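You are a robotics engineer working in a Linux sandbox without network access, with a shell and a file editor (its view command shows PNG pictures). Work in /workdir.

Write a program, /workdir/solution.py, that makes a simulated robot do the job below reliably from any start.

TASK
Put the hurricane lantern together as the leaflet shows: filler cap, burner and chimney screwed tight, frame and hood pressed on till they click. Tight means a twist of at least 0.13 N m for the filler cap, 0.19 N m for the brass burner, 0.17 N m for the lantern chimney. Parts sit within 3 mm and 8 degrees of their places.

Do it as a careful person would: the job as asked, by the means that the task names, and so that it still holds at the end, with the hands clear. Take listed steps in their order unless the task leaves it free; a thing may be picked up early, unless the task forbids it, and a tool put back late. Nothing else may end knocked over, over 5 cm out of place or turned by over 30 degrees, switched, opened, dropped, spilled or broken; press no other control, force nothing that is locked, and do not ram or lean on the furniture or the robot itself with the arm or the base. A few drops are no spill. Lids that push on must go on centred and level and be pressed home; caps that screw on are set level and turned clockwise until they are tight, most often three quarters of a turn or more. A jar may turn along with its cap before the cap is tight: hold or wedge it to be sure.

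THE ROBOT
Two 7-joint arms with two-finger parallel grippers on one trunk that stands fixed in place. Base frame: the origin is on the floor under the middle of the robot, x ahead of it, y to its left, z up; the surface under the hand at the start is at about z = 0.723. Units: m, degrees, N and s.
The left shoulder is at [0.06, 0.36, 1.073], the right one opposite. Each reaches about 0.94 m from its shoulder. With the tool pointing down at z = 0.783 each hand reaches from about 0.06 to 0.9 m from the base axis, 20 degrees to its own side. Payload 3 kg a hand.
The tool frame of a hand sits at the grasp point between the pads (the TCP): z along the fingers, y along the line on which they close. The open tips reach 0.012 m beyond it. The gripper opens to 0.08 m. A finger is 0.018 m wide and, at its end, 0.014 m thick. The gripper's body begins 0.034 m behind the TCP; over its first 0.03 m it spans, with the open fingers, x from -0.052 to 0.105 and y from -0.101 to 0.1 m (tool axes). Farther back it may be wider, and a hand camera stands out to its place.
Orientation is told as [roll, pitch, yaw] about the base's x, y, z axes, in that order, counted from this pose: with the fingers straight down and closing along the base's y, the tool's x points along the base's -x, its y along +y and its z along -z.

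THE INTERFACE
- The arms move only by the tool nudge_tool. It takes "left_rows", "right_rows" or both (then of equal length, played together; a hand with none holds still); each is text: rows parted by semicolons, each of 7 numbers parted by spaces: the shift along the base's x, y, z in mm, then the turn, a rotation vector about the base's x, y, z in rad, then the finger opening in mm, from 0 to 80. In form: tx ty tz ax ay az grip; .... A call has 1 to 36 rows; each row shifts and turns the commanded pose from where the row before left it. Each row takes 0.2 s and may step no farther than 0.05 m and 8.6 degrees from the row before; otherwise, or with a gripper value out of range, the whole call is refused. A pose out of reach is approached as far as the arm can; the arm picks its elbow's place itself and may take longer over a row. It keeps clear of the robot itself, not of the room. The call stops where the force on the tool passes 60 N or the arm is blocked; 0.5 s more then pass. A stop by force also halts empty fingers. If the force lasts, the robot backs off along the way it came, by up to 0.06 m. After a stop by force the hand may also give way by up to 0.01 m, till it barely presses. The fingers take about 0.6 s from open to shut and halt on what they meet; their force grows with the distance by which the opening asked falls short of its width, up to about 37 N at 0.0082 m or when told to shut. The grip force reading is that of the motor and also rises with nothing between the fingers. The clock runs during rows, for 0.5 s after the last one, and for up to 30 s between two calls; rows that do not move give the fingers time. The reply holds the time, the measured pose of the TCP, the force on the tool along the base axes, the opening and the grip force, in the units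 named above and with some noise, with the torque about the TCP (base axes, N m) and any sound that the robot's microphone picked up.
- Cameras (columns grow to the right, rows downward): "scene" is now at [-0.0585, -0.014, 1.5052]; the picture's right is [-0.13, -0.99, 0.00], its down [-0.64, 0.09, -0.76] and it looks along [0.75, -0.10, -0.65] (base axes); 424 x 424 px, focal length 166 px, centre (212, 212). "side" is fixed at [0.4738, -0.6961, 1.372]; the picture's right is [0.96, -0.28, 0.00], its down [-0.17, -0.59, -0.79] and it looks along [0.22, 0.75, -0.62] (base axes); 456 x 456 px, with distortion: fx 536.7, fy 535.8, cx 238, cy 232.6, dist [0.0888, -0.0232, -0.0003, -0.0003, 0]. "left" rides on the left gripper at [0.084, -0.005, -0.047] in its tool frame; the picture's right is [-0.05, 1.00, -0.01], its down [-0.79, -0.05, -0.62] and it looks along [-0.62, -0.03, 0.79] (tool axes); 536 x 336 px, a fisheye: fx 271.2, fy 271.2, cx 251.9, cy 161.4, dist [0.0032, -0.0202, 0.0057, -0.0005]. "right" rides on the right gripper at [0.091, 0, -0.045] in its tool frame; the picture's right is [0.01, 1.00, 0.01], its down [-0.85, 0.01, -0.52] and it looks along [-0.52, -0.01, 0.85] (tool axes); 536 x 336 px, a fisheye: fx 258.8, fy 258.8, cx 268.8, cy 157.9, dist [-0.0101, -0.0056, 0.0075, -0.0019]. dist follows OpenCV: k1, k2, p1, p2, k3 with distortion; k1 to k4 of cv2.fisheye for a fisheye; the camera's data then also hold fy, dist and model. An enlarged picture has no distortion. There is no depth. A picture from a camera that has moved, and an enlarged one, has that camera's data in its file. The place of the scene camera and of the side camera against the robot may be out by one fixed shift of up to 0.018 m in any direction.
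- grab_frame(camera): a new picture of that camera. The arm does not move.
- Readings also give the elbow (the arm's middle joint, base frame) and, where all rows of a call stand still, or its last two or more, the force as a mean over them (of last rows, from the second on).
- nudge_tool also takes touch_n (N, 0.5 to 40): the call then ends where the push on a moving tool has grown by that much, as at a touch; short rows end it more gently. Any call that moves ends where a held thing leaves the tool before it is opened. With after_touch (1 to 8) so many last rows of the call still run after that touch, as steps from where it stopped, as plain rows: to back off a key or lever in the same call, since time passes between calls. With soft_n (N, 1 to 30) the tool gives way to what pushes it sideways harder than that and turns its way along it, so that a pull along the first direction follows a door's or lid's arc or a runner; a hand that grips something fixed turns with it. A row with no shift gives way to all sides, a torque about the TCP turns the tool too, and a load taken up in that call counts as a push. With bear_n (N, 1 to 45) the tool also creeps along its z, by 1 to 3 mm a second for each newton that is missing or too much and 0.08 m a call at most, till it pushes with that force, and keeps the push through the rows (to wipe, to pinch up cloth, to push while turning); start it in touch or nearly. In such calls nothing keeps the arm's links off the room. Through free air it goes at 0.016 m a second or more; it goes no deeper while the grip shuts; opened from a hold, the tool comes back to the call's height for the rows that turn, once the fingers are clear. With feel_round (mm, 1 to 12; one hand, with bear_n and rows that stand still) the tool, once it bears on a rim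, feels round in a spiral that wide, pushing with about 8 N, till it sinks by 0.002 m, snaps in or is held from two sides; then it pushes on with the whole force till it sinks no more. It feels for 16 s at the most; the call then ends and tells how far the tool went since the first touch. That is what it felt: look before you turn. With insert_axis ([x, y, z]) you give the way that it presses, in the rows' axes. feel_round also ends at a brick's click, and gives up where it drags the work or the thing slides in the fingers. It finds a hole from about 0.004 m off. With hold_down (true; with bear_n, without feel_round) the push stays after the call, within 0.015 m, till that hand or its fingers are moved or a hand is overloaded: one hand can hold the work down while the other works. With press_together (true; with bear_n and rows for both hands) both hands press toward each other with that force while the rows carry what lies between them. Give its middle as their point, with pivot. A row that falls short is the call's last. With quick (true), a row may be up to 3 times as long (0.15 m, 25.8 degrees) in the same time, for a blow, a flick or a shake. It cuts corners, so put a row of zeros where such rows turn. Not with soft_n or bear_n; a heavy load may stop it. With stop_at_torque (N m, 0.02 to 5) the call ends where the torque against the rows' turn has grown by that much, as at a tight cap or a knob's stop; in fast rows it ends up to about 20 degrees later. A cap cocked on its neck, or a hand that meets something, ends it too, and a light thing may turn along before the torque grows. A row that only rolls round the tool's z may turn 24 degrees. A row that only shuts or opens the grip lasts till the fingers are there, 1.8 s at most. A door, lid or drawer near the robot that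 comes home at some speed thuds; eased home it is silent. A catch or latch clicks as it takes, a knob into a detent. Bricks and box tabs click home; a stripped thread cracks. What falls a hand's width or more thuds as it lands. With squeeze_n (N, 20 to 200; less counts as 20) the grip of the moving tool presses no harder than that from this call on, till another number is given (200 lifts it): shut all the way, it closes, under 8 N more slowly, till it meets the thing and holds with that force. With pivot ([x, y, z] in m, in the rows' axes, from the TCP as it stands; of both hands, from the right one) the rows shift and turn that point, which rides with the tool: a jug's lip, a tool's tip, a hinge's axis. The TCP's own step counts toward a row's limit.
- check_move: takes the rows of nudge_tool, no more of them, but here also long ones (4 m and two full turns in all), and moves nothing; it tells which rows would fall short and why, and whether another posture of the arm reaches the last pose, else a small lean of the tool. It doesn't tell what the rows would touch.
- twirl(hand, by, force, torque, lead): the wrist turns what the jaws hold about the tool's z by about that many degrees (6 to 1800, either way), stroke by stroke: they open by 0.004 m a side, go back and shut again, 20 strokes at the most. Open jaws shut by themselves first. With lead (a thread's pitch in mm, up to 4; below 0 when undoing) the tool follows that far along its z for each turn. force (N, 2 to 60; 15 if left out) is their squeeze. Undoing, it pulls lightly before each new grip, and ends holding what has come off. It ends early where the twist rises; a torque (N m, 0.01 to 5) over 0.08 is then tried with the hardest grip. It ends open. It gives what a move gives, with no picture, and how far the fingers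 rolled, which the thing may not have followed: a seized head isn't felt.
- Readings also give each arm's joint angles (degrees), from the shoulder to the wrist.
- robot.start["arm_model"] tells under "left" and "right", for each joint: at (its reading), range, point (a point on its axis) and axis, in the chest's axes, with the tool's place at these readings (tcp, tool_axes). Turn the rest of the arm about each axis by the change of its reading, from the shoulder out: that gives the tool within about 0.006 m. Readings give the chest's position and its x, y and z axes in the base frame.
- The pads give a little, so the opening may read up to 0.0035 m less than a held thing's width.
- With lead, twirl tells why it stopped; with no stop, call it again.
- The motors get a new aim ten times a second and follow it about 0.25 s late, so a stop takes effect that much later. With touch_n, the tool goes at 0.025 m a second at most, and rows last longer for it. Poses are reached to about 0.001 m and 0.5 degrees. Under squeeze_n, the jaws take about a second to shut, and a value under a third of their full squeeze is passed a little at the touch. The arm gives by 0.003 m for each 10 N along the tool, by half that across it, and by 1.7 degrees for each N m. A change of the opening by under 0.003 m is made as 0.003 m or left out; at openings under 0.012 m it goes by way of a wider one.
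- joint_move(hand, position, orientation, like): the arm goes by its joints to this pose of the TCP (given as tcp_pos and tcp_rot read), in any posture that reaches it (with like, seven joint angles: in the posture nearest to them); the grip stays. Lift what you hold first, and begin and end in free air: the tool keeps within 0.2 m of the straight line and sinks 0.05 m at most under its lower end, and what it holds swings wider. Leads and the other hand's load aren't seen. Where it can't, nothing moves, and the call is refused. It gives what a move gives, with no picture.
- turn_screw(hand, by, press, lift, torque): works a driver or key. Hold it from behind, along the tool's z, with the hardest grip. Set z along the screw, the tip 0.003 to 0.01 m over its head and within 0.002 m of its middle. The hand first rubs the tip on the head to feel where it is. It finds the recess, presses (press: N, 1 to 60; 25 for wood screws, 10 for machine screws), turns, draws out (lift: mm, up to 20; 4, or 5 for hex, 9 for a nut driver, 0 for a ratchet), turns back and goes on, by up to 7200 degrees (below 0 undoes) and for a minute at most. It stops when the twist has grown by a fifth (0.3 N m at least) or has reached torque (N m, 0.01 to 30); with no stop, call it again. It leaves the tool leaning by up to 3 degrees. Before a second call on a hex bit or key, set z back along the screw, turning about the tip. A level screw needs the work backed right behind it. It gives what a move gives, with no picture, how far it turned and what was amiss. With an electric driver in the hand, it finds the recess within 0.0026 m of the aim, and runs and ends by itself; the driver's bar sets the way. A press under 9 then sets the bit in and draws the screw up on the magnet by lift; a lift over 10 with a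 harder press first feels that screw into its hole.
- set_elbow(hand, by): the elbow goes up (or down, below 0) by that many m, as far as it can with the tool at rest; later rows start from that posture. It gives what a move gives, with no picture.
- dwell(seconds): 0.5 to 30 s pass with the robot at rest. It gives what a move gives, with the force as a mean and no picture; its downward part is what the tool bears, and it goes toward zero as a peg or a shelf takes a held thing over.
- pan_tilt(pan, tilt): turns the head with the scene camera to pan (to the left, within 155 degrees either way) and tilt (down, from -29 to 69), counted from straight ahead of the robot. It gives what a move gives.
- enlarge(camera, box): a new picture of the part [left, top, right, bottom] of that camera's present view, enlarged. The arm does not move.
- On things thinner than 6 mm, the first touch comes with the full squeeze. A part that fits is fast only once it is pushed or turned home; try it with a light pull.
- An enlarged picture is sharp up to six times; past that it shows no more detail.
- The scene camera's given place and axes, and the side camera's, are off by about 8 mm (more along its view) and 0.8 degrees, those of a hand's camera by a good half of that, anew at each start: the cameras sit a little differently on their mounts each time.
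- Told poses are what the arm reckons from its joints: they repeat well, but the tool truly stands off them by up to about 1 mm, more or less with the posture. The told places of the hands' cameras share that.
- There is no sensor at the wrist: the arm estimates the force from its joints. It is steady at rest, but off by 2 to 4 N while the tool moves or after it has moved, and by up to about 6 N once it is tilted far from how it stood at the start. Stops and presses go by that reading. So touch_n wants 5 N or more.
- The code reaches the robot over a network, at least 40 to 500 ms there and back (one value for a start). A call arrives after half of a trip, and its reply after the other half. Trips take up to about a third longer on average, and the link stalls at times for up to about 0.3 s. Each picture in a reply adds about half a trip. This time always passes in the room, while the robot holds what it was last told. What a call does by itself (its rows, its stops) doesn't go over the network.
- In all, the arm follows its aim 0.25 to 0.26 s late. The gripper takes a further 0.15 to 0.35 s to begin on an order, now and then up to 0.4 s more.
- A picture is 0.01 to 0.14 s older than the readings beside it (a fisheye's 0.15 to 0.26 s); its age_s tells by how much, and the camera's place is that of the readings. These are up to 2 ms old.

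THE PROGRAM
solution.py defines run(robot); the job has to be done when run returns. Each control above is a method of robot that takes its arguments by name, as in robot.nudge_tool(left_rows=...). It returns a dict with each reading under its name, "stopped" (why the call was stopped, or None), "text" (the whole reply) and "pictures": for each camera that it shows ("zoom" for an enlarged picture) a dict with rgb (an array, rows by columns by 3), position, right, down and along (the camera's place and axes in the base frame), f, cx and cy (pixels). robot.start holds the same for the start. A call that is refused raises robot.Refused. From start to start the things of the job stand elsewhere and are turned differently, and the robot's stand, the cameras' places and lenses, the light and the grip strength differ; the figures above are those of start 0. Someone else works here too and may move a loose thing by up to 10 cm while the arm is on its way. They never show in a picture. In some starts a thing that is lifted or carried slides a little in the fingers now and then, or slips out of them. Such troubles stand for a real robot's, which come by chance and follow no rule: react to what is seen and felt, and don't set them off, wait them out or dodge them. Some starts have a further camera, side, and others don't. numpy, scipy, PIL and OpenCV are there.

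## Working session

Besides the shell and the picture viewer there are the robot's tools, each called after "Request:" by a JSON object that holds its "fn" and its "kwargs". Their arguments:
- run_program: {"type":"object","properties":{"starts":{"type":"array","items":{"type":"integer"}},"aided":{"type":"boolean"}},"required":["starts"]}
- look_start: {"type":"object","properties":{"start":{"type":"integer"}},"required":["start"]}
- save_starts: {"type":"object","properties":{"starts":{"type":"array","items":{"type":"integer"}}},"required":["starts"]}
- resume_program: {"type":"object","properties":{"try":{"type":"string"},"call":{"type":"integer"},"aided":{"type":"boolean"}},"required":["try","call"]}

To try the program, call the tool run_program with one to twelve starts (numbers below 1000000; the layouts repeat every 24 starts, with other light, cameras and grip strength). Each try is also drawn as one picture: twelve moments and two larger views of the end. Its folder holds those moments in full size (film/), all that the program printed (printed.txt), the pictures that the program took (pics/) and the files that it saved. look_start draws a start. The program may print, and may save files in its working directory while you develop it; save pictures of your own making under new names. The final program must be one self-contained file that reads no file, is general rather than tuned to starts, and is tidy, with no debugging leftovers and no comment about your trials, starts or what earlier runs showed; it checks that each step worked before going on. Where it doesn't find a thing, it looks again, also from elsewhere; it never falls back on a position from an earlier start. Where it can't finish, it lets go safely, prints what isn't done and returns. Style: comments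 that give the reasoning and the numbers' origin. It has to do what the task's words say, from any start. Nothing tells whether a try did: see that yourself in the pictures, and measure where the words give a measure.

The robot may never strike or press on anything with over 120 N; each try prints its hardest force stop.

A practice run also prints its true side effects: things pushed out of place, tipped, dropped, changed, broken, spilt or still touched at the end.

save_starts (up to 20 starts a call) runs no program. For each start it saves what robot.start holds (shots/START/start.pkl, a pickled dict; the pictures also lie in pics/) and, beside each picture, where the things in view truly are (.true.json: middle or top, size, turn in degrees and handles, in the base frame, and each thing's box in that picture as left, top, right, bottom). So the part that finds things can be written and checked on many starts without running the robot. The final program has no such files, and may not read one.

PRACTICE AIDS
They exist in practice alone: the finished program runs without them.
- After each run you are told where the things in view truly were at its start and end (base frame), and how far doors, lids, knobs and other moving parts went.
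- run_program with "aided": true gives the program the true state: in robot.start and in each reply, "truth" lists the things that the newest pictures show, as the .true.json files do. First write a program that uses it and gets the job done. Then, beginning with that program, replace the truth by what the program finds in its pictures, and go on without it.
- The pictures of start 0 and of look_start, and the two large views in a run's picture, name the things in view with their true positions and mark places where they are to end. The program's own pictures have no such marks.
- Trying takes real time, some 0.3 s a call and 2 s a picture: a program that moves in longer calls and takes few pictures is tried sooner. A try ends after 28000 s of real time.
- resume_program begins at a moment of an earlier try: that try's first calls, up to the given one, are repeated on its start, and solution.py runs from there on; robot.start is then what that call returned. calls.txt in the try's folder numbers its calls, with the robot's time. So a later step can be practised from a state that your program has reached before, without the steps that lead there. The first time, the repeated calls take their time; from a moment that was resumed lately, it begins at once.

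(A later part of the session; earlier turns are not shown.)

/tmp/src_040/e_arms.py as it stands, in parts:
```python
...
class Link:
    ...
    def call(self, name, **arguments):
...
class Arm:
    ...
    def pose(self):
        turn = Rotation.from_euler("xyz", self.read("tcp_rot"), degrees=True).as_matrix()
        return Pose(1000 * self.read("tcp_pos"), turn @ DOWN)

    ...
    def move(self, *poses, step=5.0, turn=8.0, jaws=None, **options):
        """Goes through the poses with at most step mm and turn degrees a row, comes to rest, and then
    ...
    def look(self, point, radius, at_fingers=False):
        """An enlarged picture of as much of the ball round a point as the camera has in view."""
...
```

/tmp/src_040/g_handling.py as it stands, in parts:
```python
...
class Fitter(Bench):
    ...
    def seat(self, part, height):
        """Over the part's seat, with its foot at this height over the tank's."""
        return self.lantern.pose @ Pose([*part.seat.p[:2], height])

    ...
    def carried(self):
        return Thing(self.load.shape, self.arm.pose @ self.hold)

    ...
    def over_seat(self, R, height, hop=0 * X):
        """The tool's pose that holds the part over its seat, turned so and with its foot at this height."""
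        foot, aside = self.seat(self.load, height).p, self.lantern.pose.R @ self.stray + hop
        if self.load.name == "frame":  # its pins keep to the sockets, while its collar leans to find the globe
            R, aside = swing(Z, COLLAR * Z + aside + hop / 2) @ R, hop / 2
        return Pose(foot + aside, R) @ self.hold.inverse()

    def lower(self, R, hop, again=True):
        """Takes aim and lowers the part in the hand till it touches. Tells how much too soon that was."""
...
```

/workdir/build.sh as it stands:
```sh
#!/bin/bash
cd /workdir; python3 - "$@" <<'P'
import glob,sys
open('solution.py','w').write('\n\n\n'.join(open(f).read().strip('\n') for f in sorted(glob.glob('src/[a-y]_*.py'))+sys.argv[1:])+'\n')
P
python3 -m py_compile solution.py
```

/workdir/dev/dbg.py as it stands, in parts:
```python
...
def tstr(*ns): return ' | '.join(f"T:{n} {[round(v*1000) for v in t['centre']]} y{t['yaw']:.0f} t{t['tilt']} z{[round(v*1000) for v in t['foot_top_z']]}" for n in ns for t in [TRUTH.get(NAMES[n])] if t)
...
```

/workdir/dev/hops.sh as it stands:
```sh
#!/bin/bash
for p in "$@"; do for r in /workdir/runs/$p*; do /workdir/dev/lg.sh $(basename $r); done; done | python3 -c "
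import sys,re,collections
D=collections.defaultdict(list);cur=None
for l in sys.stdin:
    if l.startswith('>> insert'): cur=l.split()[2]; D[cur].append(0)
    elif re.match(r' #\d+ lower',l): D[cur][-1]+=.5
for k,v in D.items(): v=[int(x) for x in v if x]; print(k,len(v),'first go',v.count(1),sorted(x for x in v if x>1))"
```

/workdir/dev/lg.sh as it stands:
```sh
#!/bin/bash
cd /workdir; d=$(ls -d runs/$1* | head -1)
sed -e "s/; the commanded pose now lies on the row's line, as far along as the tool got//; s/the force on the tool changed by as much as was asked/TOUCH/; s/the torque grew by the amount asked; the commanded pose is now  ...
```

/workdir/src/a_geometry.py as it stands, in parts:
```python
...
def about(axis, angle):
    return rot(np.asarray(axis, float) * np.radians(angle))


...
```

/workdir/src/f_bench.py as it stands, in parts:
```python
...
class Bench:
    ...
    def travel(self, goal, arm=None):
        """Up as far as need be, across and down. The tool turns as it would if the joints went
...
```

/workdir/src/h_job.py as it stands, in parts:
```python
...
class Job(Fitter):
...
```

Request:
{"fn": "run_program", "kwargs": {"starts": [110,111,112,113,114,115,116,117,118,119]}}

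```text
start 110: the program ran to its end; ended at 1448 s after 637 calls; force stops 0; side effects: none; picture: runs/041_start110/film.png
truly, at the start (base frame, m): lantern tank middle [0.786, 0.086, 0.745], turned 155.0 degrees; wick holder middle [0.828, 0.436, 0.748], turned 113.0 degrees; burner cone middle [0.786, 0.202, 0.746], turned 133.0 degrees; globe plate middle [0.822, 0.384, 0.737], turned -12.0 degrees; glass globe middle [0.83, -0.048, 0.758], turned 166.0 degrees; wire guard middle [0.799, -0.193, 0.745], turned 138.0 degrees; filler cap middle [0.637, 0.296, 0.728], turned 87.0 degrees; brass burner middle [0.583, 0.082, 0.73], turned -166.0 degrees; lantern frame middle [0.67, -0.178, 0.741], turned -10.0 degrees; lantern chimney middle [0.668, 0.027, 0.738], turned 29.0 degrees; lantern hood middle [0.606, 0.204, 0.733], turned 32.0 degrees; yellow baby t-shirt middle [0.77, -0.366, 0.75], its own corners (two of the hem, then the upper outer ends) [[0.735, -0.385, 0.725], [0.723, -0.321, 0.72], [0.731, -0.305, 0.719], [0.833, -0.419, 0.719]], the middle of its top edge [0.76, -0.33, 0.752], 21% lying open; pink washing basket middle [0.764, -0.361, 0.746], turned -93.0 degrees; grey felt board middle [0.76, 0.11, 0.737], turned -93.0 degrees
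truly, at the end (base frame, m): lantern tank middle [0.768, 0.083, 0.745], turned -85.0 degrees; wick holder middle [0.768, 0.083, 0.776], turned 88.0 degrees; burner cone middle [0.769, 0.083, 0.78], turned 77.0 degrees; globe plate middle [0.769, 0.083, 0.784], turned -37.0 degrees; glass globe middle [0.769, 0.083, 0.821], turned -175.0 degrees; wire guard middle [0.769, 0.083, 0.808], turned -155.0 degrees; filler cap middle [0.726, 0.079, 0.762], turned 170.0 degrees; brass burner middle [0.768, 0.083, 0.77], turned -13.0 degrees; lantern frame middle [0.768, 0.083, 0.815], turned 95.0 degrees; lantern chimney middle [0.768, 0.083, 0.884], turned 149.0 degrees; lantern hood middle [0.768, 0.083, 0.908], turned 25.0 degrees; yellow baby t-shirt middle [0.77, -0.366, 0.75], its own corners (two of the hem, then the upper outer ends) [[0.735, -0.385, 0.725], [0.723, -0.321, 0.72], [0.731, -0.305, 0.719], [0.833, -0.419, 0.719]], the middle of its top edge [0.76, -0.33, 0.752], 21% lying open; pink washing basket middle [0.764, -0.361, 0.746], turned -93.0 degrees
The lantern is together.

start 111: the program ran to its end; ended at 1337 s after 722 calls; force stops 0; side effects: none; picture: runs/041_start111/film.png
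truly, at the start (base frame, m): lantern tank middle [0.765, 0.197, 0.743], turned -6.0 degrees; wick holder middle [0.779, 0.343, 0.746], turned -51.0 degrees; burner cone middle [0.688, 0.016, 0.744], turned -63.0 degrees; globe plate middle [0.813, 0.408, 0.735], turned -59.0 degrees; glass globe middle [0.873, 0.022, 0.756], turned -40.0 degrees; wire guard middle [0.828, -0.113, 0.743], turned 109.0 degrees; filler cap middle [0.646, 0.345, 0.726], turned 106.0 degrees; brass burner middle [0.584, 0.113, 0.728], turned 122.0 degrees; lantern frame middle [0.674, -0.103, 0.736], turned 87.0 degrees; lantern chimney middle [0.891, 0.274, 0.735], turned -22.0 degrees; lantern hood middle [0.739, 0.305, 0.734], turned 39.0 degrees
truly, at the end (base frame, m): lantern tank middle [0.749, 0.114, 0.743], turned -79.0 degrees; wick holder middle [0.749, 0.114, 0.772], turned -85.0 degrees; burner cone middle [0.749, 0.114, 0.776], turned -37.0 degrees; globe plate middle [0.749, 0.114, 0.781], turned -78.0 degrees; glass globe middle [0.749, 0.114, 0.815], turned -36.0 degrees; wire guard middle [0.749, 0.114, 0.803], turned -101.0 degrees; filler cap middle [0.708, 0.106, 0.759], turned -3.0 degrees; brass burner middle [0.749, 0.114, 0.767], turned 31.0 degrees; lantern frame middle [0.749, 0.114, 0.81], turned 101.0 degrees; lantern chimney middle [0.749, 0.114, 0.877], turned 88.0 degrees; lantern hood middle [0.749, 0.114, 0.9], turned 21.0 degrees
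guard: stopped in row 6 (right hand): the held thing left the tool; the commanded pose is now the measured one
guard: stopped in row 10 (right hand): the held thing left the tool; the commanded pose is now the measured one
The lantern is together.

start 112: the program ran to its end; ended at 1228 s after 610 calls; force stops 0; side effects: none; picture: runs/041_start112/film.png
truly, at the start (base frame, m): lantern tank middle [0.779, 0.105, 0.742], turned -18.0 degrees; wick holder middle [0.823, 0.456, 0.745], turned 159.0 degrees; burner cone middle [0.636, 0.014, 0.743], turned 125.0 degrees; globe plate middle [0.76, 0.4, 0.734], turned -3.0 degrees; glass globe middle [0.816, -0.013, 0.755], turned -170.0 degrees; wire guard middle [0.854, -0.137, 0.742], turned -129.0 degrees; filler cap middle [0.584, 0.266, 0.725], turned -37.0 degrees; brass burner middle [0.684, 0.259, 0.733], turned 133.0 degrees; lantern frame middle [0.692, -0.155, 0.736], turned 61.0 degrees; lantern chimney middle [0.855, 0.234, 0.734], turned 165.0 degrees; lantern hood middle [0.595, 0.174, 0.732], turned -105.0 degrees; yellow baby t-shirt middle [0.828, -0.352, 0.746], its own corners (two of the hem, then the upper outer ends) [[0.797, -0.375, 0.721], [0.774, -0.314, 0.716], [0.78, -0.297, 0.715], [0.899, -0.394, 0.715]], the middle of its top edge [0.813, -0.318, 0.748], 21% lying open; grey felt board middle [0.743, 0.117, 0.734], turned -83.0 degrees; pink washing basket middle [0.822, -0.347, 0.739], turned -83.0 degrees
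truly, at the end (base frame, m): lantern tank middle [0.715, 0.091, 0.742], turned -93.0 degrees; wick holder middle [0.714, 0.091, 0.773], turned 112.0 degrees; burner cone middle [0.715, 0.092, 0.777], turned 76.0 degrees; globe plate middle [0.715, 0.091, 0.782], turned -22.0 degrees; glass globe middle [0.714, 0.091, 0.818], turned -172.0 degrees; wire guard middle [0.715, 0.092, 0.805], turned -156.0 degrees; filler cap middle [0.672, 0.093, 0.759], turned -109.0 degrees; brass burner middle [0.715, 0.091, 0.767], turned 175.0 degrees; lantern frame middle [0.715, 0.091, 0.812], turned 87.0 degrees; lantern chimney middle [0.715, 0.091, 0.882], turned 155.0 degrees; lantern hood middle [0.715, 0.091, 0.906], turned -107.0 degrees; teal pile middle [0.711, 0.585, 0.76], turned -83.0 degrees; folded baby t-shirt middle [0.718, 0.584, 0.74], turned -83.0 degrees; folded baby t-shirt middle [0.713, 0.585, 0.72], turned -84.0 degrees
The lantern is together.

start 113: the program ran to its end; ended at 1372 s after 682 calls; force stops 0; side effects: none; picture: runs/041_start113/film.png
truly, at the start (base frame, m): lantern tank middle [0.781, 0.204, 0.74], turned -85.0 degrees; wick holder middle [0.765, 0.287, 0.743], turned -1.0 degrees; burner cone middle [0.7, 0.064, 0.741], turned -3.0 degrees; globe plate middle [0.796, 0.454, 0.733], turned -109.0 degrees; glass globe middle [0.875, 0.084, 0.752], turned 44.0 degrees; wire guard middle [0.867, -0.095, 0.74], turned 112.0 degrees; filler cap middle [0.58, 0.207, 0.718], turned -170.0 degrees; brass burner middle [0.65, 0.19, 0.732], turned -60.0 degrees; lantern frame middle [0.739, -0.036, 0.736], turned -174.0 degrees; lantern chimney middle [0.801, 0.338, 0.733], turned -163.0 degrees; lantern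 hood middle [0.596, 0.02, 0.725], turned -16.0 degrees; yellow baby t-shirt middle [0.822, -0.287, 0.747], its own corners (two of the hem, then the upper outer ends) [[0.79, -0.31, 0.721], [0.769, -0.248, 0.716], [0.775, -0.231, 0.716], [0.891, -0.332, 0.716]], the middle of its top edge [0.807, -0.253, 0.748], 21% lying open; pink washing basket middle [0.816, -0.283, 0.74], turned -85.0 degrees; grey felt board middle [0.767, 0.192, 0.733], turned -86.0 degrees; teal pile middle [0.736, 0.652, 0.761], turned -85.0 degrees; folded baby t-shirt middle [0.743, 0.651, 0.741], turned -85.0 degrees
truly, at the end (base frame, m): lantern tank middle [0.735, 0.156, 0.74], turned -86.0 degrees; wick holder middle [0.735, 0.157, 0.769], turned -26.0 degrees; burner cone middle [0.734, 0.157, 0.772], turned 31.0 degrees; globe plate middle [0.734, 0.157, 0.777], turned -134.0 degrees; glass globe middle [0.734, 0.157, 0.811], turned 35.0 degrees; wire guard middle [0.735, 0.157, 0.799], turned 119.0 degrees; filler cap middle [0.695, 0.153, 0.756], turned -127.0 degrees; brass burner middle [0.735, 0.156, 0.764], turned 87.0 degrees; lantern frame middle [0.735, 0.156, 0.805], turned 94.0 degrees; lantern chimney middle [0.735, 0.156, 0.87], turned 5.0 degrees; lantern hood middle [0.735, 0.156, 0.893], turned 3.0 degrees; teal pile middle [0.736, 0.652, 0.761], turned -85.0 degrees
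chimney: it has been moved
The lantern is together.

start 114: the program ran to its end; ended at 1658 s after 730 calls; force stops 0; side effects: none; picture: runs/041_start114/film.png
truly, at the start (base frame, m): lantern tank middle [0.774, 0.026, 0.749], turned -91.0 degrees; wick holder middle [0.878, 0.215, 0.745], turned -105.0 degrees; burner cone middle [0.678, -0.036, 0.75], turned 91.0 degrees; globe plate middle [0.771, 0.318, 0.742], turned -6.0 degrees; glass globe middle [0.836, -0.095, 0.762], turned -119.0 degrees; wire guard middle [0.787, -0.246, 0.75], turned 31.0 degrees; filler cap middle [0.624, 0.248, 0.733], turned 123.0 degrees; brass burner middle [0.697, 0.183, 0.741], turned -128.0 degrees; lantern frame middle [0.66, -0.203, 0.743], turned 104.0 degrees; lantern chimney middle [0.808, 0.232, 0.742], turned 24.0 degrees; lantern hood middle [0.562, -0.102, 0.734], turned 106.0 degrees; teal pile middle [0.729, 0.519, 0.77], turned -85.0 degrees; folded baby t-shirt middle [0.736, 0.518, 0.749], turned -85.0 degrees; folded baby t-shirt middle [0.731, 0.52, 0.729], turned -86.0 degrees; grey felt board middle [0.745, 0.051, 0.742], turned -85.0 degrees
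truly, at the end (base frame, m): lantern tank middle [0.687, 0.067, 0.749], turned -91.0 degrees; wick holder middle [0.687, 0.066, 0.779], turned -122.0 degrees; burner cone middle [0.688, 0.066, 0.782], turned 106.0 degrees; globe plate middle [0.687, 0.066, 0.787], turned -37.0 degrees; glass globe middle [0.687, 0.066, 0.822], turned -104.0 degrees; wire guard middle [0.688, 0.066, 0.809], turned 46.0 degrees; filler cap middle [0.646, 0.067, 0.765], turned 27.0 degrees; brass burner middle [0.687, 0.067, 0.773], turned 20.0 degrees; lantern frame middle [0.687, 0.067, 0.816], turned 89.0 degrees; lantern chimney middle [0.687, 0.067, 0.882], turned 158.0 degrees; lantern hood middle [0.687, 0.067, 0.905], turned 120.0 degrees; teal pile middle [0.729, 0.519, 0.77], turned -85.0 degrees; folded baby t-shirt middle [0.736, 0.518, 0.749], turned -85.0 degrees; folded baby t-shirt middle [0.731, 0.52, 0.729], turned -86.0 degrees; yellow baby t-shirt middle [0.815, -0.421, 0.756], its own corners (two of the hem, then the upper outer ends) [[0.783, -0.443, 0.73], [0.763, -0.381, 0.725], [0.769, -0.364, 0.724], [0.884, -0.465, 0.724]], the middle of its top edge [0.801, -0.386, 0.757], 21% lying open
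chimney: it has been moved
The lantern is together.

start 115: the program ran to its end; ended at 1124 s after 567 calls; force stops 0; side effects: none; picture: runs/041_start115/film.png
truly, at the start (base frame, m): lantern tank middle [0.801, 0.233, 0.755], turned 16.0 degrees; wick holder middle [0.604, 0.513, 0.758], turned -132.0 degrees; burner cone middle [0.662, 0.144, 0.756], turned -111.0 degrees; globe plate middle [0.79, 0.476, 0.748], turned 59.0 degrees; glass globe middle [0.818, 0.035, 0.768], turned -70.0 degrees; wire guard middle [0.841, -0.049, 0.756], turned -142.0 degrees; filler cap middle [0.634, 0.303, 0.739], turned 161.0 degrees; brass burner middle [0.581, 0.244, 0.74], turned -150.0 degrees; lantern frame middle [0.685, -0.023, 0.751], turned -159.0 degrees; lantern chimney middle [0.823, 0.384, 0.748], turned 174.0 degrees; lantern hood middle [0.572, 0.162, 0.74], turned 70.0 degrees; grey felt board middle [0.769, 0.206, 0.748], turned -84.0 degrees; yellow baby t-shirt middle [0.846, -0.258, 0.761], its own corners (two of the hem, then the upper outer ends) [[0.814, -0.282, 0.736], [0.792, -0.22, 0.731], [0.797, -0.204, 0.73], [0.916, -0.3, 0.73]], the middle of its top edge [0.83, -0.224, 0.763], 21% lying open; teal pile middle [0.73, 0.679, 0.775], turned -83.0 degrees
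truly, at the end (base frame, m): lantern tank middle [0.71, 0.224, 0.755], turned -77.0 degrees; wick holder middle [0.71, 0.224, 0.785], turned -166.0 degrees; burner cone middle [0.71, 0.223, 0.789], turned -172.0 degrees; globe plate middle [0.71, 0.223, 0.793], turned 41.0 degrees; glass globe middle [0.71, 0.224, 0.828], turned -54.0 degrees; wire guard middle [0.71, 0.223, 0.816], turned -111.0 degrees; filler cap middle [0.67, 0.215, 0.772], turned -145.0 degrees; brass burner middle [0.71, 0.224, 0.78], turned -54.0 degrees; lantern frame middle [0.71, 0.224, 0.823], turned 103.0 degrees; lantern chimney middle [0.71, 0.224, 0.889], turned -167.0 degrees; lantern hood middle [0.71, 0.224, 0.912], turned 68.0 degrees
The lantern is together.

start 116: the program ran to its end; ended at 1515 s after 697 calls; force stops 0; side effects: none; picture: runs/041_start116/film.png
truly, at the start (base frame, m): lantern tank middle [0.784, 0.091, 0.75], turned -172.0 degrees; wick holder middle [0.843, 0.235, 0.753], turned -144.0 degrees; burner cone middle [0.7, 0.179, 0.751], turned -173.0 degrees; globe plate middle [0.766, 0.33, 0.743], turned 48.0 degrees; glass globe middle [0.73, -0.104, 0.763], turned -10.0 degrees; wire guard middle [0.861, -0.177, 0.751], turned 148.0 degrees; filler cap middle [0.682, 0.287, 0.734], turned -130.0 degrees; brass burner middle [0.592, 0.222, 0.742], turned 95.0 degrees; lantern frame middle [0.672, -0.21, 0.745], turned -180.0 degrees; lantern chimney middle [0.648, 0.0, 0.743], turned -35.0 degrees; lantern hood middle [0.55, 0.032, 0.735], turned 105.0 degrees; teal pile middle [0.721, 0.528, 0.77], turned -84.0 degrees; folded baby t-shirt middle [0.728, 0.527, 0.75], turned -84.0 degrees; grey felt board middle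 [0.744, 0.06, 0.743], turned -84.0 degrees; folded baby t-shirt middle [0.723, 0.528, 0.73], turned -85.0 degrees; yellow baby t-shirt middle [0.821, -0.41, 0.756], its own corners (two of the hem, then the upper outer ends) [[0.789, -0.433, 0.731], [0.768, -0.371, 0.726], [0.774, -0.355, 0.725], [0.891, -0.453, 0.725]], the middle of its top edge [0.806, -0.376, 0.758], 21% lying open
truly, at the end (base frame, m): lantern tank middle [0.714, 0.078, 0.75], turned 174.0 degrees; wick holder middle [0.714, 0.078, 0.78], turned 104.0 degrees; burner cone middle [0.714, 0.078, 0.784], turned 61.0 degrees; globe plate middle [0.714, 0.078, 0.788], turned -76.0 degrees; glass globe middle [0.714, 0.077, 0.823], turned -107.0 degrees; wire guard middle [0.714, 0.078, 0.811], turned 43.0 degrees; filler cap middle [0.718, 0.118, 0.767], turned -142.0 degrees; brass burner middle [0.714, 0.078, 0.775], turned -20.0 degrees; lantern frame middle [0.714, 0.078, 0.817], turned -6.0 degrees; lantern chimney middle [0.714, 0.078, 0.884], turned 43.0 degrees; lantern hood middle [0.714, 0.078, 0.907], turned 114.0 degrees; teal pile middle [0.721, 0.528, 0.77], turned -84.0 degrees; folded baby t-shirt middle [0.728, 0.527, 0.75], turned -84.0 degrees; folded baby t-shirt middle [0.723, 0.528, 0.73], turned -85.0 degrees; yellow baby t-shirt middle [0.821, -0.41, 0.756], its own corners (two of the hem, then the upper outer ends) [[0.789, -0.433, 0.731], [0.768, -0.371, 0.726], [0.774, -0.355, 0.725], [0.891, -0.453, 0.725]], the middle of its top edge [0.806, -0.376, 0.758], 21% lying open
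The lantern is together.

start 117: the program ran to its end; ended at 1558 s after 902 calls; force stops 0; side effects: none; picture: runs/041_start117/film.png
truly, at the start (base frame, m): lantern tank middle [0.773, 0.053, 0.748], turned -82.0 degrees; wick holder middle [0.87, 0.123, 0.751], turned 166.0 degrees; burner cone middle [0.789, 0.162, 0.749], turned 67.0 degrees; globe plate middle [0.798, 0.294, 0.741], turned 48.0 degrees; glass globe middle [0.841, -0.099, 0.761], turned 41.0 degrees; wire guard middle [0.828, -0.247, 0.749], turned 29.0 degrees; filler cap middle [0.56, -0.166, 0.726], turned 61.0 degrees; brass burner middle [0.655, 0.022, 0.74], turned 75.0 degrees; lantern frame middle [0.696, -0.262, 0.742], turned 141.0 degrees; lantern chimney middle [0.669, -0.04, 0.741], turned 98.0 degrees; lantern hood middle [0.569, 0.134, 0.733], turned -116.0 degrees; yellow baby t-shirt middle [0.785, -0.447, 0.755], its own corners (two of the hem, then the upper outer ends) [[0.751, -0.467, 0.729], [0.735, -0.404, 0.724], [0.742, -0.388, 0.724], [0.851, -0.496, 0.724]], the middle of its top edge [0.773, -0.411, 0.756], 21% lying open; pink washing basket middle [0.779, -0.442, 0.747], turned -89.0 degrees; grey felt board middle [0.759, 0.031, 0.741], turned -88.0 degrees; teal pile middle [0.762, 0.497, 0.769], turned -89.0 degrees; folded baby t-shirt middle [0.769, 0.495, 0.749], turned -88.0 degrees
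truly, at the end (base frame, m): lantern tank middle [0.73, 0.067, 0.748], turned -76.0 degrees; wick holder middle [0.731, 0.067, 0.777], turned 180.0 degrees; burner cone middle [0.731, 0.068, 0.781], turned 32.0 degrees; globe plate middle [0.731, 0.068, 0.785], turned 37.0 degrees; glass globe middle [0.73, 0.067, 0.819], turned 64.0 degrees; wire guard middle [0.731, 0.067, 0.807], turned 94.0 degrees; filler cap middle [0.691, 0.057, 0.764], turned -64.0 degrees; brass burner middle [0.73, 0.067, 0.772], turned -30.0 degrees; lantern frame middle [0.73, 0.067, 0.814], turned 104.0 degrees; lantern chimney middle [0.73, 0.067, 0.879], turned 163.0 degrees; lantern hood middle [0.73, 0.067, 0.902], turned -117.0 degrees; teal pile middle [0.762, 0.497, 0.769], turned -89.0 degrees; folded baby t-shirt middle [0.769, 0.495, 0.749], turned -88.0 degrees; yellow baby t-shirt middle [0.785, -0.447, 0.755], its own corners (two of the hem, then the upper outer ends) [[0.751, -0.467, 0.729], [0.735, -0.404, 0.724], [0.742, -0.388, 0.724], [0.851, -0.496, 0.724]], the middle of its top edge [0.773, -0.411, 0.756], 21% lying open; folded baby t-shirt middle [0.764, 0.497, 0.729], turned -90.0 degrees; pink washing basket middle [0.779, -0.442, 0.747], turned -89.0 degrees
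globe: it pushes the lantern about
The lantern is together.

start 118: the program ran to its end; ended at 1604 s after 752 calls; force stops 0; side effects: none; picture: runs/041_start118/film.png
truly, at the start (base frame, m): lantern tank middle [0.808, 0.155, 0.759], turned 84.0 degrees; wick holder middle [0.768, 0.294, 0.762], turned 149.0 degrees; burner cone middle [0.585, 0.438, 0.757], turned -19.0 degrees; globe plate middle [0.785, 0.411, 0.752], turned -141.0 degrees; glass globe middle [0.778, 0.006, 0.772], turned -137.0 degrees; wire guard middle [0.814, -0.148, 0.759], turned 145.0 degrees; filler cap middle [0.621, 0.244, 0.743], turned -73.0 degrees; brass burner middle [0.704, 0.314, 0.751], turned -116.0 degrees; lantern frame middle [0.68, -0.101, 0.755], turned -64.0 degrees; lantern chimney middle [0.664, 0.055, 0.752], turned 88.0 degrees; lantern hood middle [0.528, 0.224, 0.744], turned 130.0 degrees; teal pile middle [0.754, 0.62, 0.78], turned -88.0 degrees; folded baby t-shirt middle [0.761, 0.618, 0.76], turned -87.0 degrees; folded baby t-shirt middle [0.756, 0.62, 0.74], turned -89.0 degrees; grey felt board middle [0.747, 0.151, 0.752], turned -88.0 degrees
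truly, at the end (base frame, m): lantern tank middle [0.677, 0.166, 0.759], turned -85.0 degrees; wick holder middle [0.676, 0.166, 0.788], turned 110.0 degrees; burner cone middle [0.677, 0.166, 0.791], turned -21.0 degrees; globe plate middle [0.677, 0.166, 0.796], turned -176.0 degrees; glass globe middle [0.676, 0.166, 0.83], turned -131.0 degrees; wire guard middle [0.677, 0.166, 0.818], turned -176.0 degrees; filler cap middle [0.637, 0.162, 0.775], turned 139.0 degrees; brass burner middle [0.677, 0.166, 0.783], turned 94.0 degrees; lantern frame middle [0.677, 0.166, 0.824], turned 95.0 degrees; lantern chimney middle [0.677, 0.166, 0.889], turned -142.0 degrees; lantern hood middle [0.677, 0.166, 0.911], turned 121.0 degrees; teal pile middle [0.754, 0.62, 0.78], turned -88.0 degrees; yellow baby t-shirt middle [0.795, -0.323, 0.766], its own corners (two of the hem, then the upper outer ends) [[0.762, -0.344, 0.741], [0.744, -0.281, 0.736], [0.751, -0.265, 0.735], [0.862, -0.371, 0.735]], the middle of its top edge [0.782, -0.287, 0.768], 21% lying open; pink washing basket middle [0.789, -0.318, 0.76], turned -88.0 degrees; folded baby t-shirt middle [0.761, 0.618, 0.76], turned -87.0 degrees
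globe: it does not go in
The lantern is together.

start 119: the program ran to its end; ended at 1222 s after 624 calls; force stops 0; side effects: none; picture: runs/041_start119/film.png
truly, at the start (base frame, m): lantern tank middle [0.763, 0.169, 0.742], turned 101.0 degrees; wick holder middle [0.561, 0.457, 0.745], turned 172.0 degrees; burner cone middle [0.697, 0.287, 0.743], turned 81.0 degrees; globe plate middle [0.746, 0.468, 0.734], turned 5.0 degrees; glass globe middle [0.823, 0.066, 0.755], turned 173.0 degrees; wire guard middle [0.844, -0.101, 0.742], turned -109.0 degrees; filler cap middle [0.677, 0.383, 0.725], turned -11.0 degrees; brass burner middle [0.557, 0.273, 0.73], turned 102.0 degrees; lantern frame middle [0.679, -0.015, 0.738], turned -165.0 degrees; lantern chimney middle [0.63, 0.109, 0.734], turned -68.0 degrees; lantern hood middle [0.555, 0.121, 0.725], turned 26.0 degrees; grey felt board middle [0.725, 0.184, 0.734], turned -84.0 degrees
truly, at the end (base frame, m): lantern tank middle [0.728, 0.148, 0.742], turned -79.0 degrees; wick holder middle [0.728, 0.148, 0.773], turned 101.0 degrees; burner cone middle [0.728, 0.147, 0.777], turned 47.0 degrees; globe plate middle [0.727, 0.148, 0.782], turned -28.0 degrees; glass globe middle [0.728, 0.148, 0.818], turned 164.0 degrees; wire guard middle [0.727, 0.148, 0.805], turned -77.0 degrees; filler cap middle [0.686, 0.14, 0.759], turned 114.0 degrees; brass burner middle [0.728, 0.148, 0.768], turned -179.0 degrees; lantern frame middle [0.728, 0.148, 0.812], turned 101.0 degrees; lantern chimney middle [0.728, 0.148, 0.883], turned 166.0 degrees; lantern hood middle [0.728, 0.148, 0.907], turned 36.0 degrees; teal pile middle [0.7, 0.653, 0.761], turned -84.0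 degrees; folded baby t-shirt middle [0.707, 0.652, 0.74], turned -84.0 degrees
The lantern is together.
```

```bash
cd /workdir; cp -r src /tmp/src_041; cp solution.py /tmp/solution_041.py; ls runs/041_start117 runs/041_start117/film; tail -3 runs/041_start117/calls.txt | cut -c1-300; python3 - <<'E'
import cv2,glob,numpy as np
ims=[]
for d in sorted(glob.glob('/workdir/runs/041_*')):
    im=cv2.imread(d+'/film.png'); ims.append(im)
print(im.shape); cv2.imwrite('/workdir/view/a.png',cv2.resize(ims[7],None,fx=.7,fy=.7,interpolation=cv2.INTER_AREA))
E
```

```text
runs/041_start117:
calls.txt
film
film.png
pics
printed.txt
solution.py

runs/041_start117/film:
00_0s.png
01_42s.png
02_117s.png
03_168s.png
04_243s.png
05_377s.png
06_520s.png
07_800s.png
08_935s.png
09_1094s.png
10_1350s.png
11_1558s.png
900 1551.0 s nudge_tool
901 1553.2 s nudge_tool
902 1558.0 s nudge_tool
(1000, 1280, 3)
```

View /workdir/view/a.png

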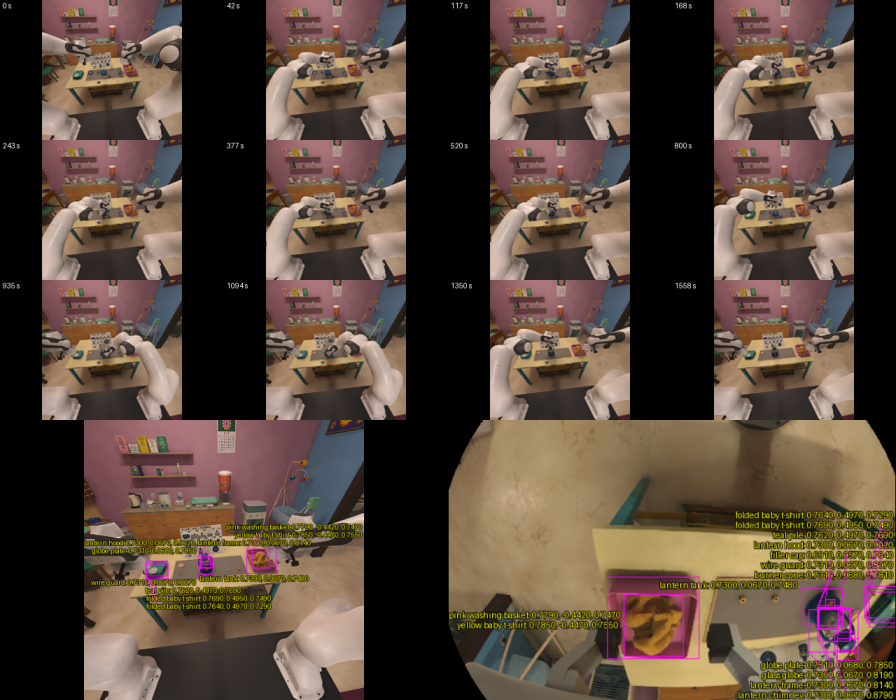

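```bash
cd /workdir; cat dev/res.sh; cat > dev/x3.py <<'E'
_ins=Fitter.insert
def _xins(self,part,R):
    if part.name!='globe': return _ins(self,part,R)
    arm=self.arm
    self.travel(self.over_seat(R, part.entry + 12))
    self.lower(R,0*X); arm.move(self.over_seat(R, part.entry + 4))
    for dx,dy in [(x,y) for y in (0,1,-1,2,-2) for x in (0,1,2,3,-1,-2)]:
        hop=np.array([dx,dy,0.]); s=self.lower(R,hop); arm.look(self.carried.middle,60)
        print((dx,dy),'%.1f'%s,*[re.sub(r' z\[.*','',tstr(n))[2:] for n in('globe','plate')],'%.1f'%arm.pose.tilt)
        arm.move(self.over_seat(R, part.entry + 4, hop))
    raise Halt
Job.insert=_xins
E
grep CHECKPOINT runs/040_start104/log.txt | grep globe
```

```text
#!/bin/bash
# res.sh RUN NAME : append checkpoint to solution.py
cd /workdir; d=$(ls -d runs/$1* | head -1)
python3 -c "
import base64,zlib
print('RESUME=%r'%base64.b85encode(zlib.compress(open('$d/ck_$2.pkl','rb').read())))" >> solution.py
echo $d; grep "CHECKPOINT $2 " $d/log.txt; wc -c solution.py
CHECKPOINT globe call 448
```

```bash
cd /workdir; ./build.sh dev/dbg.py dev/x3.py; dev/res.sh 040_start104 globe
```

```text
runs/040_start104
CHECKPOINT globe call 448
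129300 solution.py
```

Request:
{"fn": "resume_program", "kwargs": {"try": "040_start104", "call": 448, "aided": true}}

```text
start 104: the program ran to its end; ended at 1121 s after 204 calls; force stops 0; side effects: hl globe is still touched; picture: runs/042_start104/film.png
truly, at the start (base frame, m): lantern tank middle [0.785, 0.066, 0.745], turned -98.0 degrees; wick holder middle [0.722, 0.437, 0.748], turned 42.0 degrees; burner cone middle [0.753, -0.04, 0.746], turned 141.0 degrees; globe plate middle [0.829, 0.359, 0.737], turned -120.0 degrees; glass globe middle [0.705, -0.198, 0.758], turned -87.0 degrees; wire guard middle [0.86, -0.188, 0.745], turned 152.0 degrees; filler cap middle [0.718, 0.279, 0.728], turned -151.0 degrees; brass burner middle [0.574, 0.077, 0.73], turned 46.0 degrees; lantern frame middle [0.615, -0.119, 0.737], turned 92.0 degrees; lantern chimney middle [0.847, 0.191, 0.737], turned 136.0 degrees; lantern hood middle [0.668, 0.222, 0.736], turned -68.0 degrees; yellow baby t-shirt middle [0.737, -0.388, 0.75], its own corners (two of the hem, then the upper outer ends) [[0.702, -0.405, 0.725], [0.693, -0.34, 0.72], [0.702, -0.325, 0.719], [0.797, -0.444, 0.719]], the middle of its top edge [0.729, -0.352, 0.752], 21% lying open; pink washing basket middle [0.732, -0.383, 0.746], turned -96.0 degrees; grey felt board middle [0.753, 0.088, 0.737], turned -96.0 degrees
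truly, at the end (base frame, m): lantern tank middle [0.698, 0.074, 0.745], turned -86.0 degrees; wick holder middle [0.698, 0.074, 0.776], turned -44.0 degrees; burner cone middle [0.698, 0.074, 0.78], turned 130.0 degrees; globe plate middle [0.697, 0.074, 0.785], turned -148.0 degrees; glass globe middle [0.696, 0.073, 0.83], turned -69.0 degrees; wire guard middle [0.859, -0.188, 0.745], turned 152.0 degrees; filler cap middle [0.656, 0.071, 0.762], turned -118.0 degrees; brass burner middle [0.698, 0.074, 0.77], turned 148.0 degrees; lantern frame middle [0.615, -0.118, 0.737], turned 92.0 degrees; lantern chimney middle [0.847, 0.191, 0.737], turned 136.0 degrees; lantern hood middle [0.668, 0.222, 0.736], turned -68.0 degrees; grey felt board middle [0.753, 0.088, 0.737], turned -96.0 degrees; lantern leaflet middle [1.029, 0.088, 0.846], turned -96.0 degrees
(0, 0) 0.1 globe [697, 75, 820] y-68 t0 plate [697, 74, 784] y-148 t0 179.8
(1, 0) -0.2 globe [698, 75, 820] y-68 t0 plate [698, 75, 784] y-148 t0 179.8
(2, 0) 6.6 globe [699, 75, 827] y-68 t1 plate [698, 75, 785] y-148 t0 179.8
(3, 0) 6.2 globe [701, 75, 827] y-68 t0 plate [698, 75, 785] y-148 t0 179.4
(-1, 0) 5.2 globe [697, 75, 826] y-68 t0 plate [698, 75, 784] y-148 t0 179.0
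(-2, 0) 6.2 globe [696, 75, 827] y-68 t0 plate [697, 74, 785] y-148 t0 179.0
(0, 1) 6.4 globe [698, 76, 827] y-68 t0 plate [697, 74, 785] y-148 t0 179.5
(1, 1) 6.3 globe [699, 76, 827] y-68 t1 plate [697, 74, 785] y-148 t0 179.1
(2, 1) 6.2 globe [700, 76, 827] y-69 t1 plate [697, 74, 785] y-148 t0 178.5
(3, 1) 6.5 globe [700, 76, 827] y-69 t1 plate [697, 74, 785] y-148 t0 178.0
(-1, 1) 6.4 globe [697, 76, 827] y-69 t0 plate [697, 74, 785] y-148 t0 177.4
(-2, 1) 6.4 globe [695, 76, 827] y-69 t1 plate [697, 74, 785] y-148 t0 175.9
(0, -1) 6.4 globe [697, 73, 827] y-69 t0 plate [697, 74, 785] y-148 t0 174.8
(1, -1) 6.1 globe [699, 74, 827] y-69 t0 plate [697, 75, 785] y-148 t0 175.2
(2, -1) 6.3 globe [700, 74, 827] y-69 t0 plate [697, 75, 785] y-148 t0 174.8
(3, -1) 6.2 globe [700, 74, 827] y-69 t1 plate [697, 75, 785] y-148 t0 174.6
(-1, -1) -0.2 globe [697, 74, 820] y-69 t0 plate [697, 74, 784] y-148 t0 174.1
(-2, -1) 6.1 globe [696, 74, 827] y-69 t0 plate [697, 74, 785] y-148 t0 174.1
(0, 2) 6.3 globe [698, 77, 827] y-69 t0 plate [697, 74, 785] y-148 t0 174.2
(1, 2) 6.0 globe [699, 77, 827] y-69 t1 plate [697, 74, 785] y-148 t0 174.2
(2, 2) 6.1 globe [700, 77, 827] y-69 t0 plate [697, 74, 785] y-148 t0 173.6
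(3, 2) 6.0 globe [701, 77, 827] y-69 t0 plate [697, 74, 785] y-148 t0 173.6
(-1, 2) 6.1 globe [697, 77, 827] y-69 t0 plate [697, 74, 785] y-148 t0 173.4
(-2, 2) 6.6 globe [696, 77, 827] y-69 t0 plate [697, 74, 785] y-148 t0 173.4
(0, -2) 6.3 globe [698, 73, 827] y-69 t0 plate [697, 74, 785] y-148 t0 173.4
(1, -2) 6.3 globe [699, 73, 827] y-69 t0 plate [697, 74, 785] y-148 t0 173.4
(2, -2) 6.7 globe [700, 73, 827] y-69 t0 plate [697, 74, 785] y-148 t0 173.4
(3, -2) 6.3 globe [701, 74, 827] y-69 t0 plate [697, 74, 785] y-148 t0 173.4
(-1, -2) 6.4 globe [697, 73, 827] y-69 t0 plate [697, 74, 785] y-148 t0 173.4
(-2, -2) 6.3 globe [696, 73, 827] y-69 t0 plate [697, 74, 785] y-148 t0 173.4
calls 652 1645s
```

```bash
cd /workdir; cat > dev/x3.py <<'E'
_ins=Fitter.insert
def _xins(self,part,R):
    if part.name!='globe': return _ins(self,part,R)
    arm=self.arm
    def show(*a):
        arm.look(self.carried.middle,60)
        print(*a,'%.1f'%(self.carried.pose.p[2] - self.seat(part, part.lowered).p[2]),*[re.sub(r' y-?\d+| z\[.*|,','',tstr(n))[2:] for n in('globe','plate','tank')],'%.1f'%arm.pose.tilt,np.round(arm.force,1))
    self.travel(self.over_seat(R, part.entry + 12))
    for turn in range(0,360,60):
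        hop=1.6*about(Z,turn)@X; s=self.lower(R,hop); show(turn)
        if s>3:
            r=self.link.call('nudge_tool',**{arm.name+'_rows':'0 0 0 0 0 0 0;'*2+'0 0 0 0 0 0 0'},bear_n=6,feel_round=4,insert_axis=[0,0,-1]); arm.aim=arm.pose
            print('   ',r['stopped'],[l for l in r['text'].split('\n') if 'fe' in l and not l.startswith(('left','right'))][1:]); show('  after')
        arm.move(self.over_seat(R, part.entry + 4, hop))
    raise Halt
Job.insert=_xins
E
./build.sh dev/dbg.py dev/x3.py; dev/res.sh 040_start104 globe
```

```text
runs/040_start104
CHECKPOINT globe call 448
129644 solution.py
```

Request:
{"fn": "resume_program", "kwargs": {"try": "040_start104", "call": 448, "aided": true}}

```text
start 104: the program ran to its end; ended at 987 s after 57 calls; force stops 0; side effects: hl globe is still touched; picture: runs/043_start104/film.png
truly, at the start (base frame, m): lantern tank middle [0.785, 0.066, 0.745], turned -98.0 degrees; wick holder middle [0.722, 0.437, 0.748], turned 42.0 degrees; burner cone middle [0.753, -0.04, 0.746], turned 141.0 degrees; globe plate middle [0.829, 0.359, 0.737], turned -120.0 degrees; glass globe middle [0.705, -0.198, 0.758], turned -87.0 degrees; wire guard middle [0.86, -0.188, 0.745], turned 152.0 degrees; filler cap middle [0.718, 0.279, 0.728], turned -151.0 degrees; brass burner middle [0.574, 0.077, 0.73], turned 46.0 degrees; lantern frame middle [0.615, -0.119, 0.737], turned 92.0 degrees; lantern chimney middle [0.847, 0.191, 0.737], turned 136.0 degrees; lantern hood middle [0.668, 0.222, 0.736], turned -68.0 degrees; yellow baby t-shirt middle [0.737, -0.388, 0.75], its own corners (two of the hem, then the upper outer ends) [[0.702, -0.405, 0.725], [0.693, -0.34, 0.72], [0.702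, -0.325, 0.719], [0.797, -0.444, 0.719]], the middle of its top edge [0.729, -0.352, 0.752], 21% lying open; pink washing basket middle [0.732, -0.383, 0.746], turned -96.0 degrees; grey felt board middle [0.753, 0.088, 0.737], turned -96.0 degrees
truly, at the end (base frame, m): lantern tank middle [0.696, 0.073, 0.745], turned -86.0 degrees; wick holder middle [0.697, 0.074, 0.776], turned -44.0 degrees; burner cone middle [0.697, 0.073, 0.78], turned 127.0 degrees; globe plate middle [0.697, 0.072, 0.795], turned -151.0 degrees; glass globe middle [0.697, 0.073, 0.831], turned -68.0 degrees; wire guard middle [0.859, -0.188, 0.745], turned 152.0 degrees; filler cap middle [0.654, 0.071, 0.762], turned -119.0 degrees; lantern frame middle [0.615, -0.118, 0.737], turned 92.0 degrees; lantern chimney middle [0.847, 0.191, 0.737], turned 136.0 degrees; lantern hood middle [0.668, 0.222, 0.736], turned -68.0 degrees; grey felt board middle [0.753, 0.088, 0.737], turned -96.0 degrees; lantern leaflet middle [1.029, 0.088, 0.846], turned -96.0 degrees
0 6.3 globe [700 74 827] t1 plate [698 74 785] t0 tank [698 74 745] t0 179.8 [-0.4 -0.9  0.4]
    stopped in row 3 (right hand): it sank and bears again, or is held from two sides; the commanded pose is now the measured one []
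  after 0.3 globe [700 72 821] t0 plate [699 73 785] t0 tank [698 73 745] t0 179.9 [-0.6 -0.8  0.3]
60 0.1 globe [698 75 820] t0 plate [698 75 784] t0 tank [698 73 745] t0 179.5 [ 0.1 -1.6  2.3]
120 -0.3 globe [696 75 820] t0 plate [696 75 784] t0 tank [697 73 745] t0 179.5 [ 0.  -0.7  3.9]
180 0.1 globe [695 75 820] t0 plate [695 74 784] t0 tank [696 73 745] t0 179.5 [0.1 0.8 1.8]
240 0.3 globe [695 74 820] t0 plate [695 74 784] t0 tank [696 73 745] t0 179.5 [-0.6 -0.9  3.5]
300 0.4 globe [697 74 820] t0 plate [697 73 784] t0 tank [696 73 745] t0 179.5 [ 0.1 -1.1  3.9]
calls 505 257s
```

```bash
cd /workdir; dev/hops.sh 036 037 038 040; grep -A3 feel_round runs/043_start104/log.txt | cut -c1-700 | head -5; for r in 036 037 038 040; do cat runs/${r}_*/printed.txt; done | grep -v -E "^calls|together" | sed 's/in row [0-9]*//; s/; the comm.*//' | sort | uniq -c | sort -rn
```

```text
cap 40 first go 40 []
burner 38 first go 32 [3, 3, 3, 3, 3, 3]
wick 37 first go 36 [3]
cone 37 first go 37 []
plate 37 first go 37 []
globe 38 first go 29 [2, 2, 2, 3, 3, 3, 8, 15, 15]
guard 35 first go 35 []
frame 37 first go 33 [2, 11, 14, 15]
chimney 34 first go 32 [3, 3]
hood 34 first go 34 []
  #473 put_on t952/24.6 {'bear_n': 6, 'feel_round': 4, 'insert_axis': [0, 0, -1]} r [699.1 71.8 860.9] [ 0.1 -0.1 33.8] F[-0.6 -0.8 0.3] Mz-0.2 w50.9 ['the right tool went since the first touch: [-0.0004, -0.002, -0.0059]', 'stopped in row 3 (right hand): it sank and bears again, or is held from two sides; the commanded pose is now the measured one']
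  #475 put_on t954/8.4  r [698.1 73.9 870.7] [ 0.2 0. 33.8] F[-0.1 -0.3 -0.9] Mz-0.17 w50.9 
 fit check_hold globe [697.4  74.  792. ] d [-0.3 -0.5 -0.1] tilt 0.4  sup 0.40 err[-1.4 -0.  -0.2] t0
 fit check_hold globe [697.4  74.1 791.9] d [-0.3 -0.5  2.8] tilt 0.4  sup 0.39 err[-1.3  0.  -0.3] t0
      6 cap: it is out of reach
      6 burner: it is nowhere to be seen
      5 guard: no hand can get at it
      5 cone: it is not where it was seen
      4 frame: it is not where it was seen
      3 plate: stopped  (left hand): the held thing left the tool
      3 globe: no hand can get at it
      3 drawing the hands back: it is out of reach
      3 burner: it has been moved
      2 guard: stopped  (right hand): the held thing left the tool
      2 globe: the fingers met something on the way down to it
      2 globe: it does not go in
      2 frame: stopped  (right hand): the held thing left the tool
      2 frame: it is nowhere to be seen
      2 frame: it does not click
      2 burner: stopped  (left hand): the held thing left the tool
      2 burner: stopped  (left hand): the force on the tool passed its limit at 64 N (the readings are from after the stop)
      2 burner: stopped  (left hand): the force on the tool passed its limit at 63 N (the readings are from after the stop)
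      2 Not put on: burner, wick, cone, plate, globe, guard, frame, chimney, hood
      1 tank: stopped  (left hand): the held thing left the tool
      1 hood: stopped  (left hand): the held thing left the tool
      1 hood: it is not where it was seen
      1 guard: it is not in the fingers as it should be
      1 guard: it has been moved
      1 globe: stopped  (right hand): the held thing left the tool
      1 globe: stopped  (left hand): the force on the tool passed its limit at 68 N (the readings are from after the stop)
      1 globe: it has been moved
      1 frame: it is not in the fingers as it should be
      1 frame: it does not go in
      1 drawing the hands back: stopped  (left hand): the force on the tool passed its limit at 62 N (the readings are from after the stop)
      1 drawing the hands back: stopped  (left hand): the force on the tool passed its limit at 61 N (the readings are from after the stop)
      1 drawing the hands back: stopped  (left hand): the force on the tool passed its limit at 60 N (the readings are from after the stop)
      1 cone: it has been moved
      1 cap: it has been moved
      1 burner: the lantern is not where it was seen
      1 burner: stopped  (left hand): the force on the tool passed its limit at 65 N (the readings are from after the stop)
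      1 Not put on: plate, globe, guard, frame, chimney, hood
      1 Not put on: guard, frame, chimney, hood
      1 Not put on: frame, chimney, hood
      1 Not put on: cap, burner, wick, cone, plate, globe, guard, frame, chimney, hood
```

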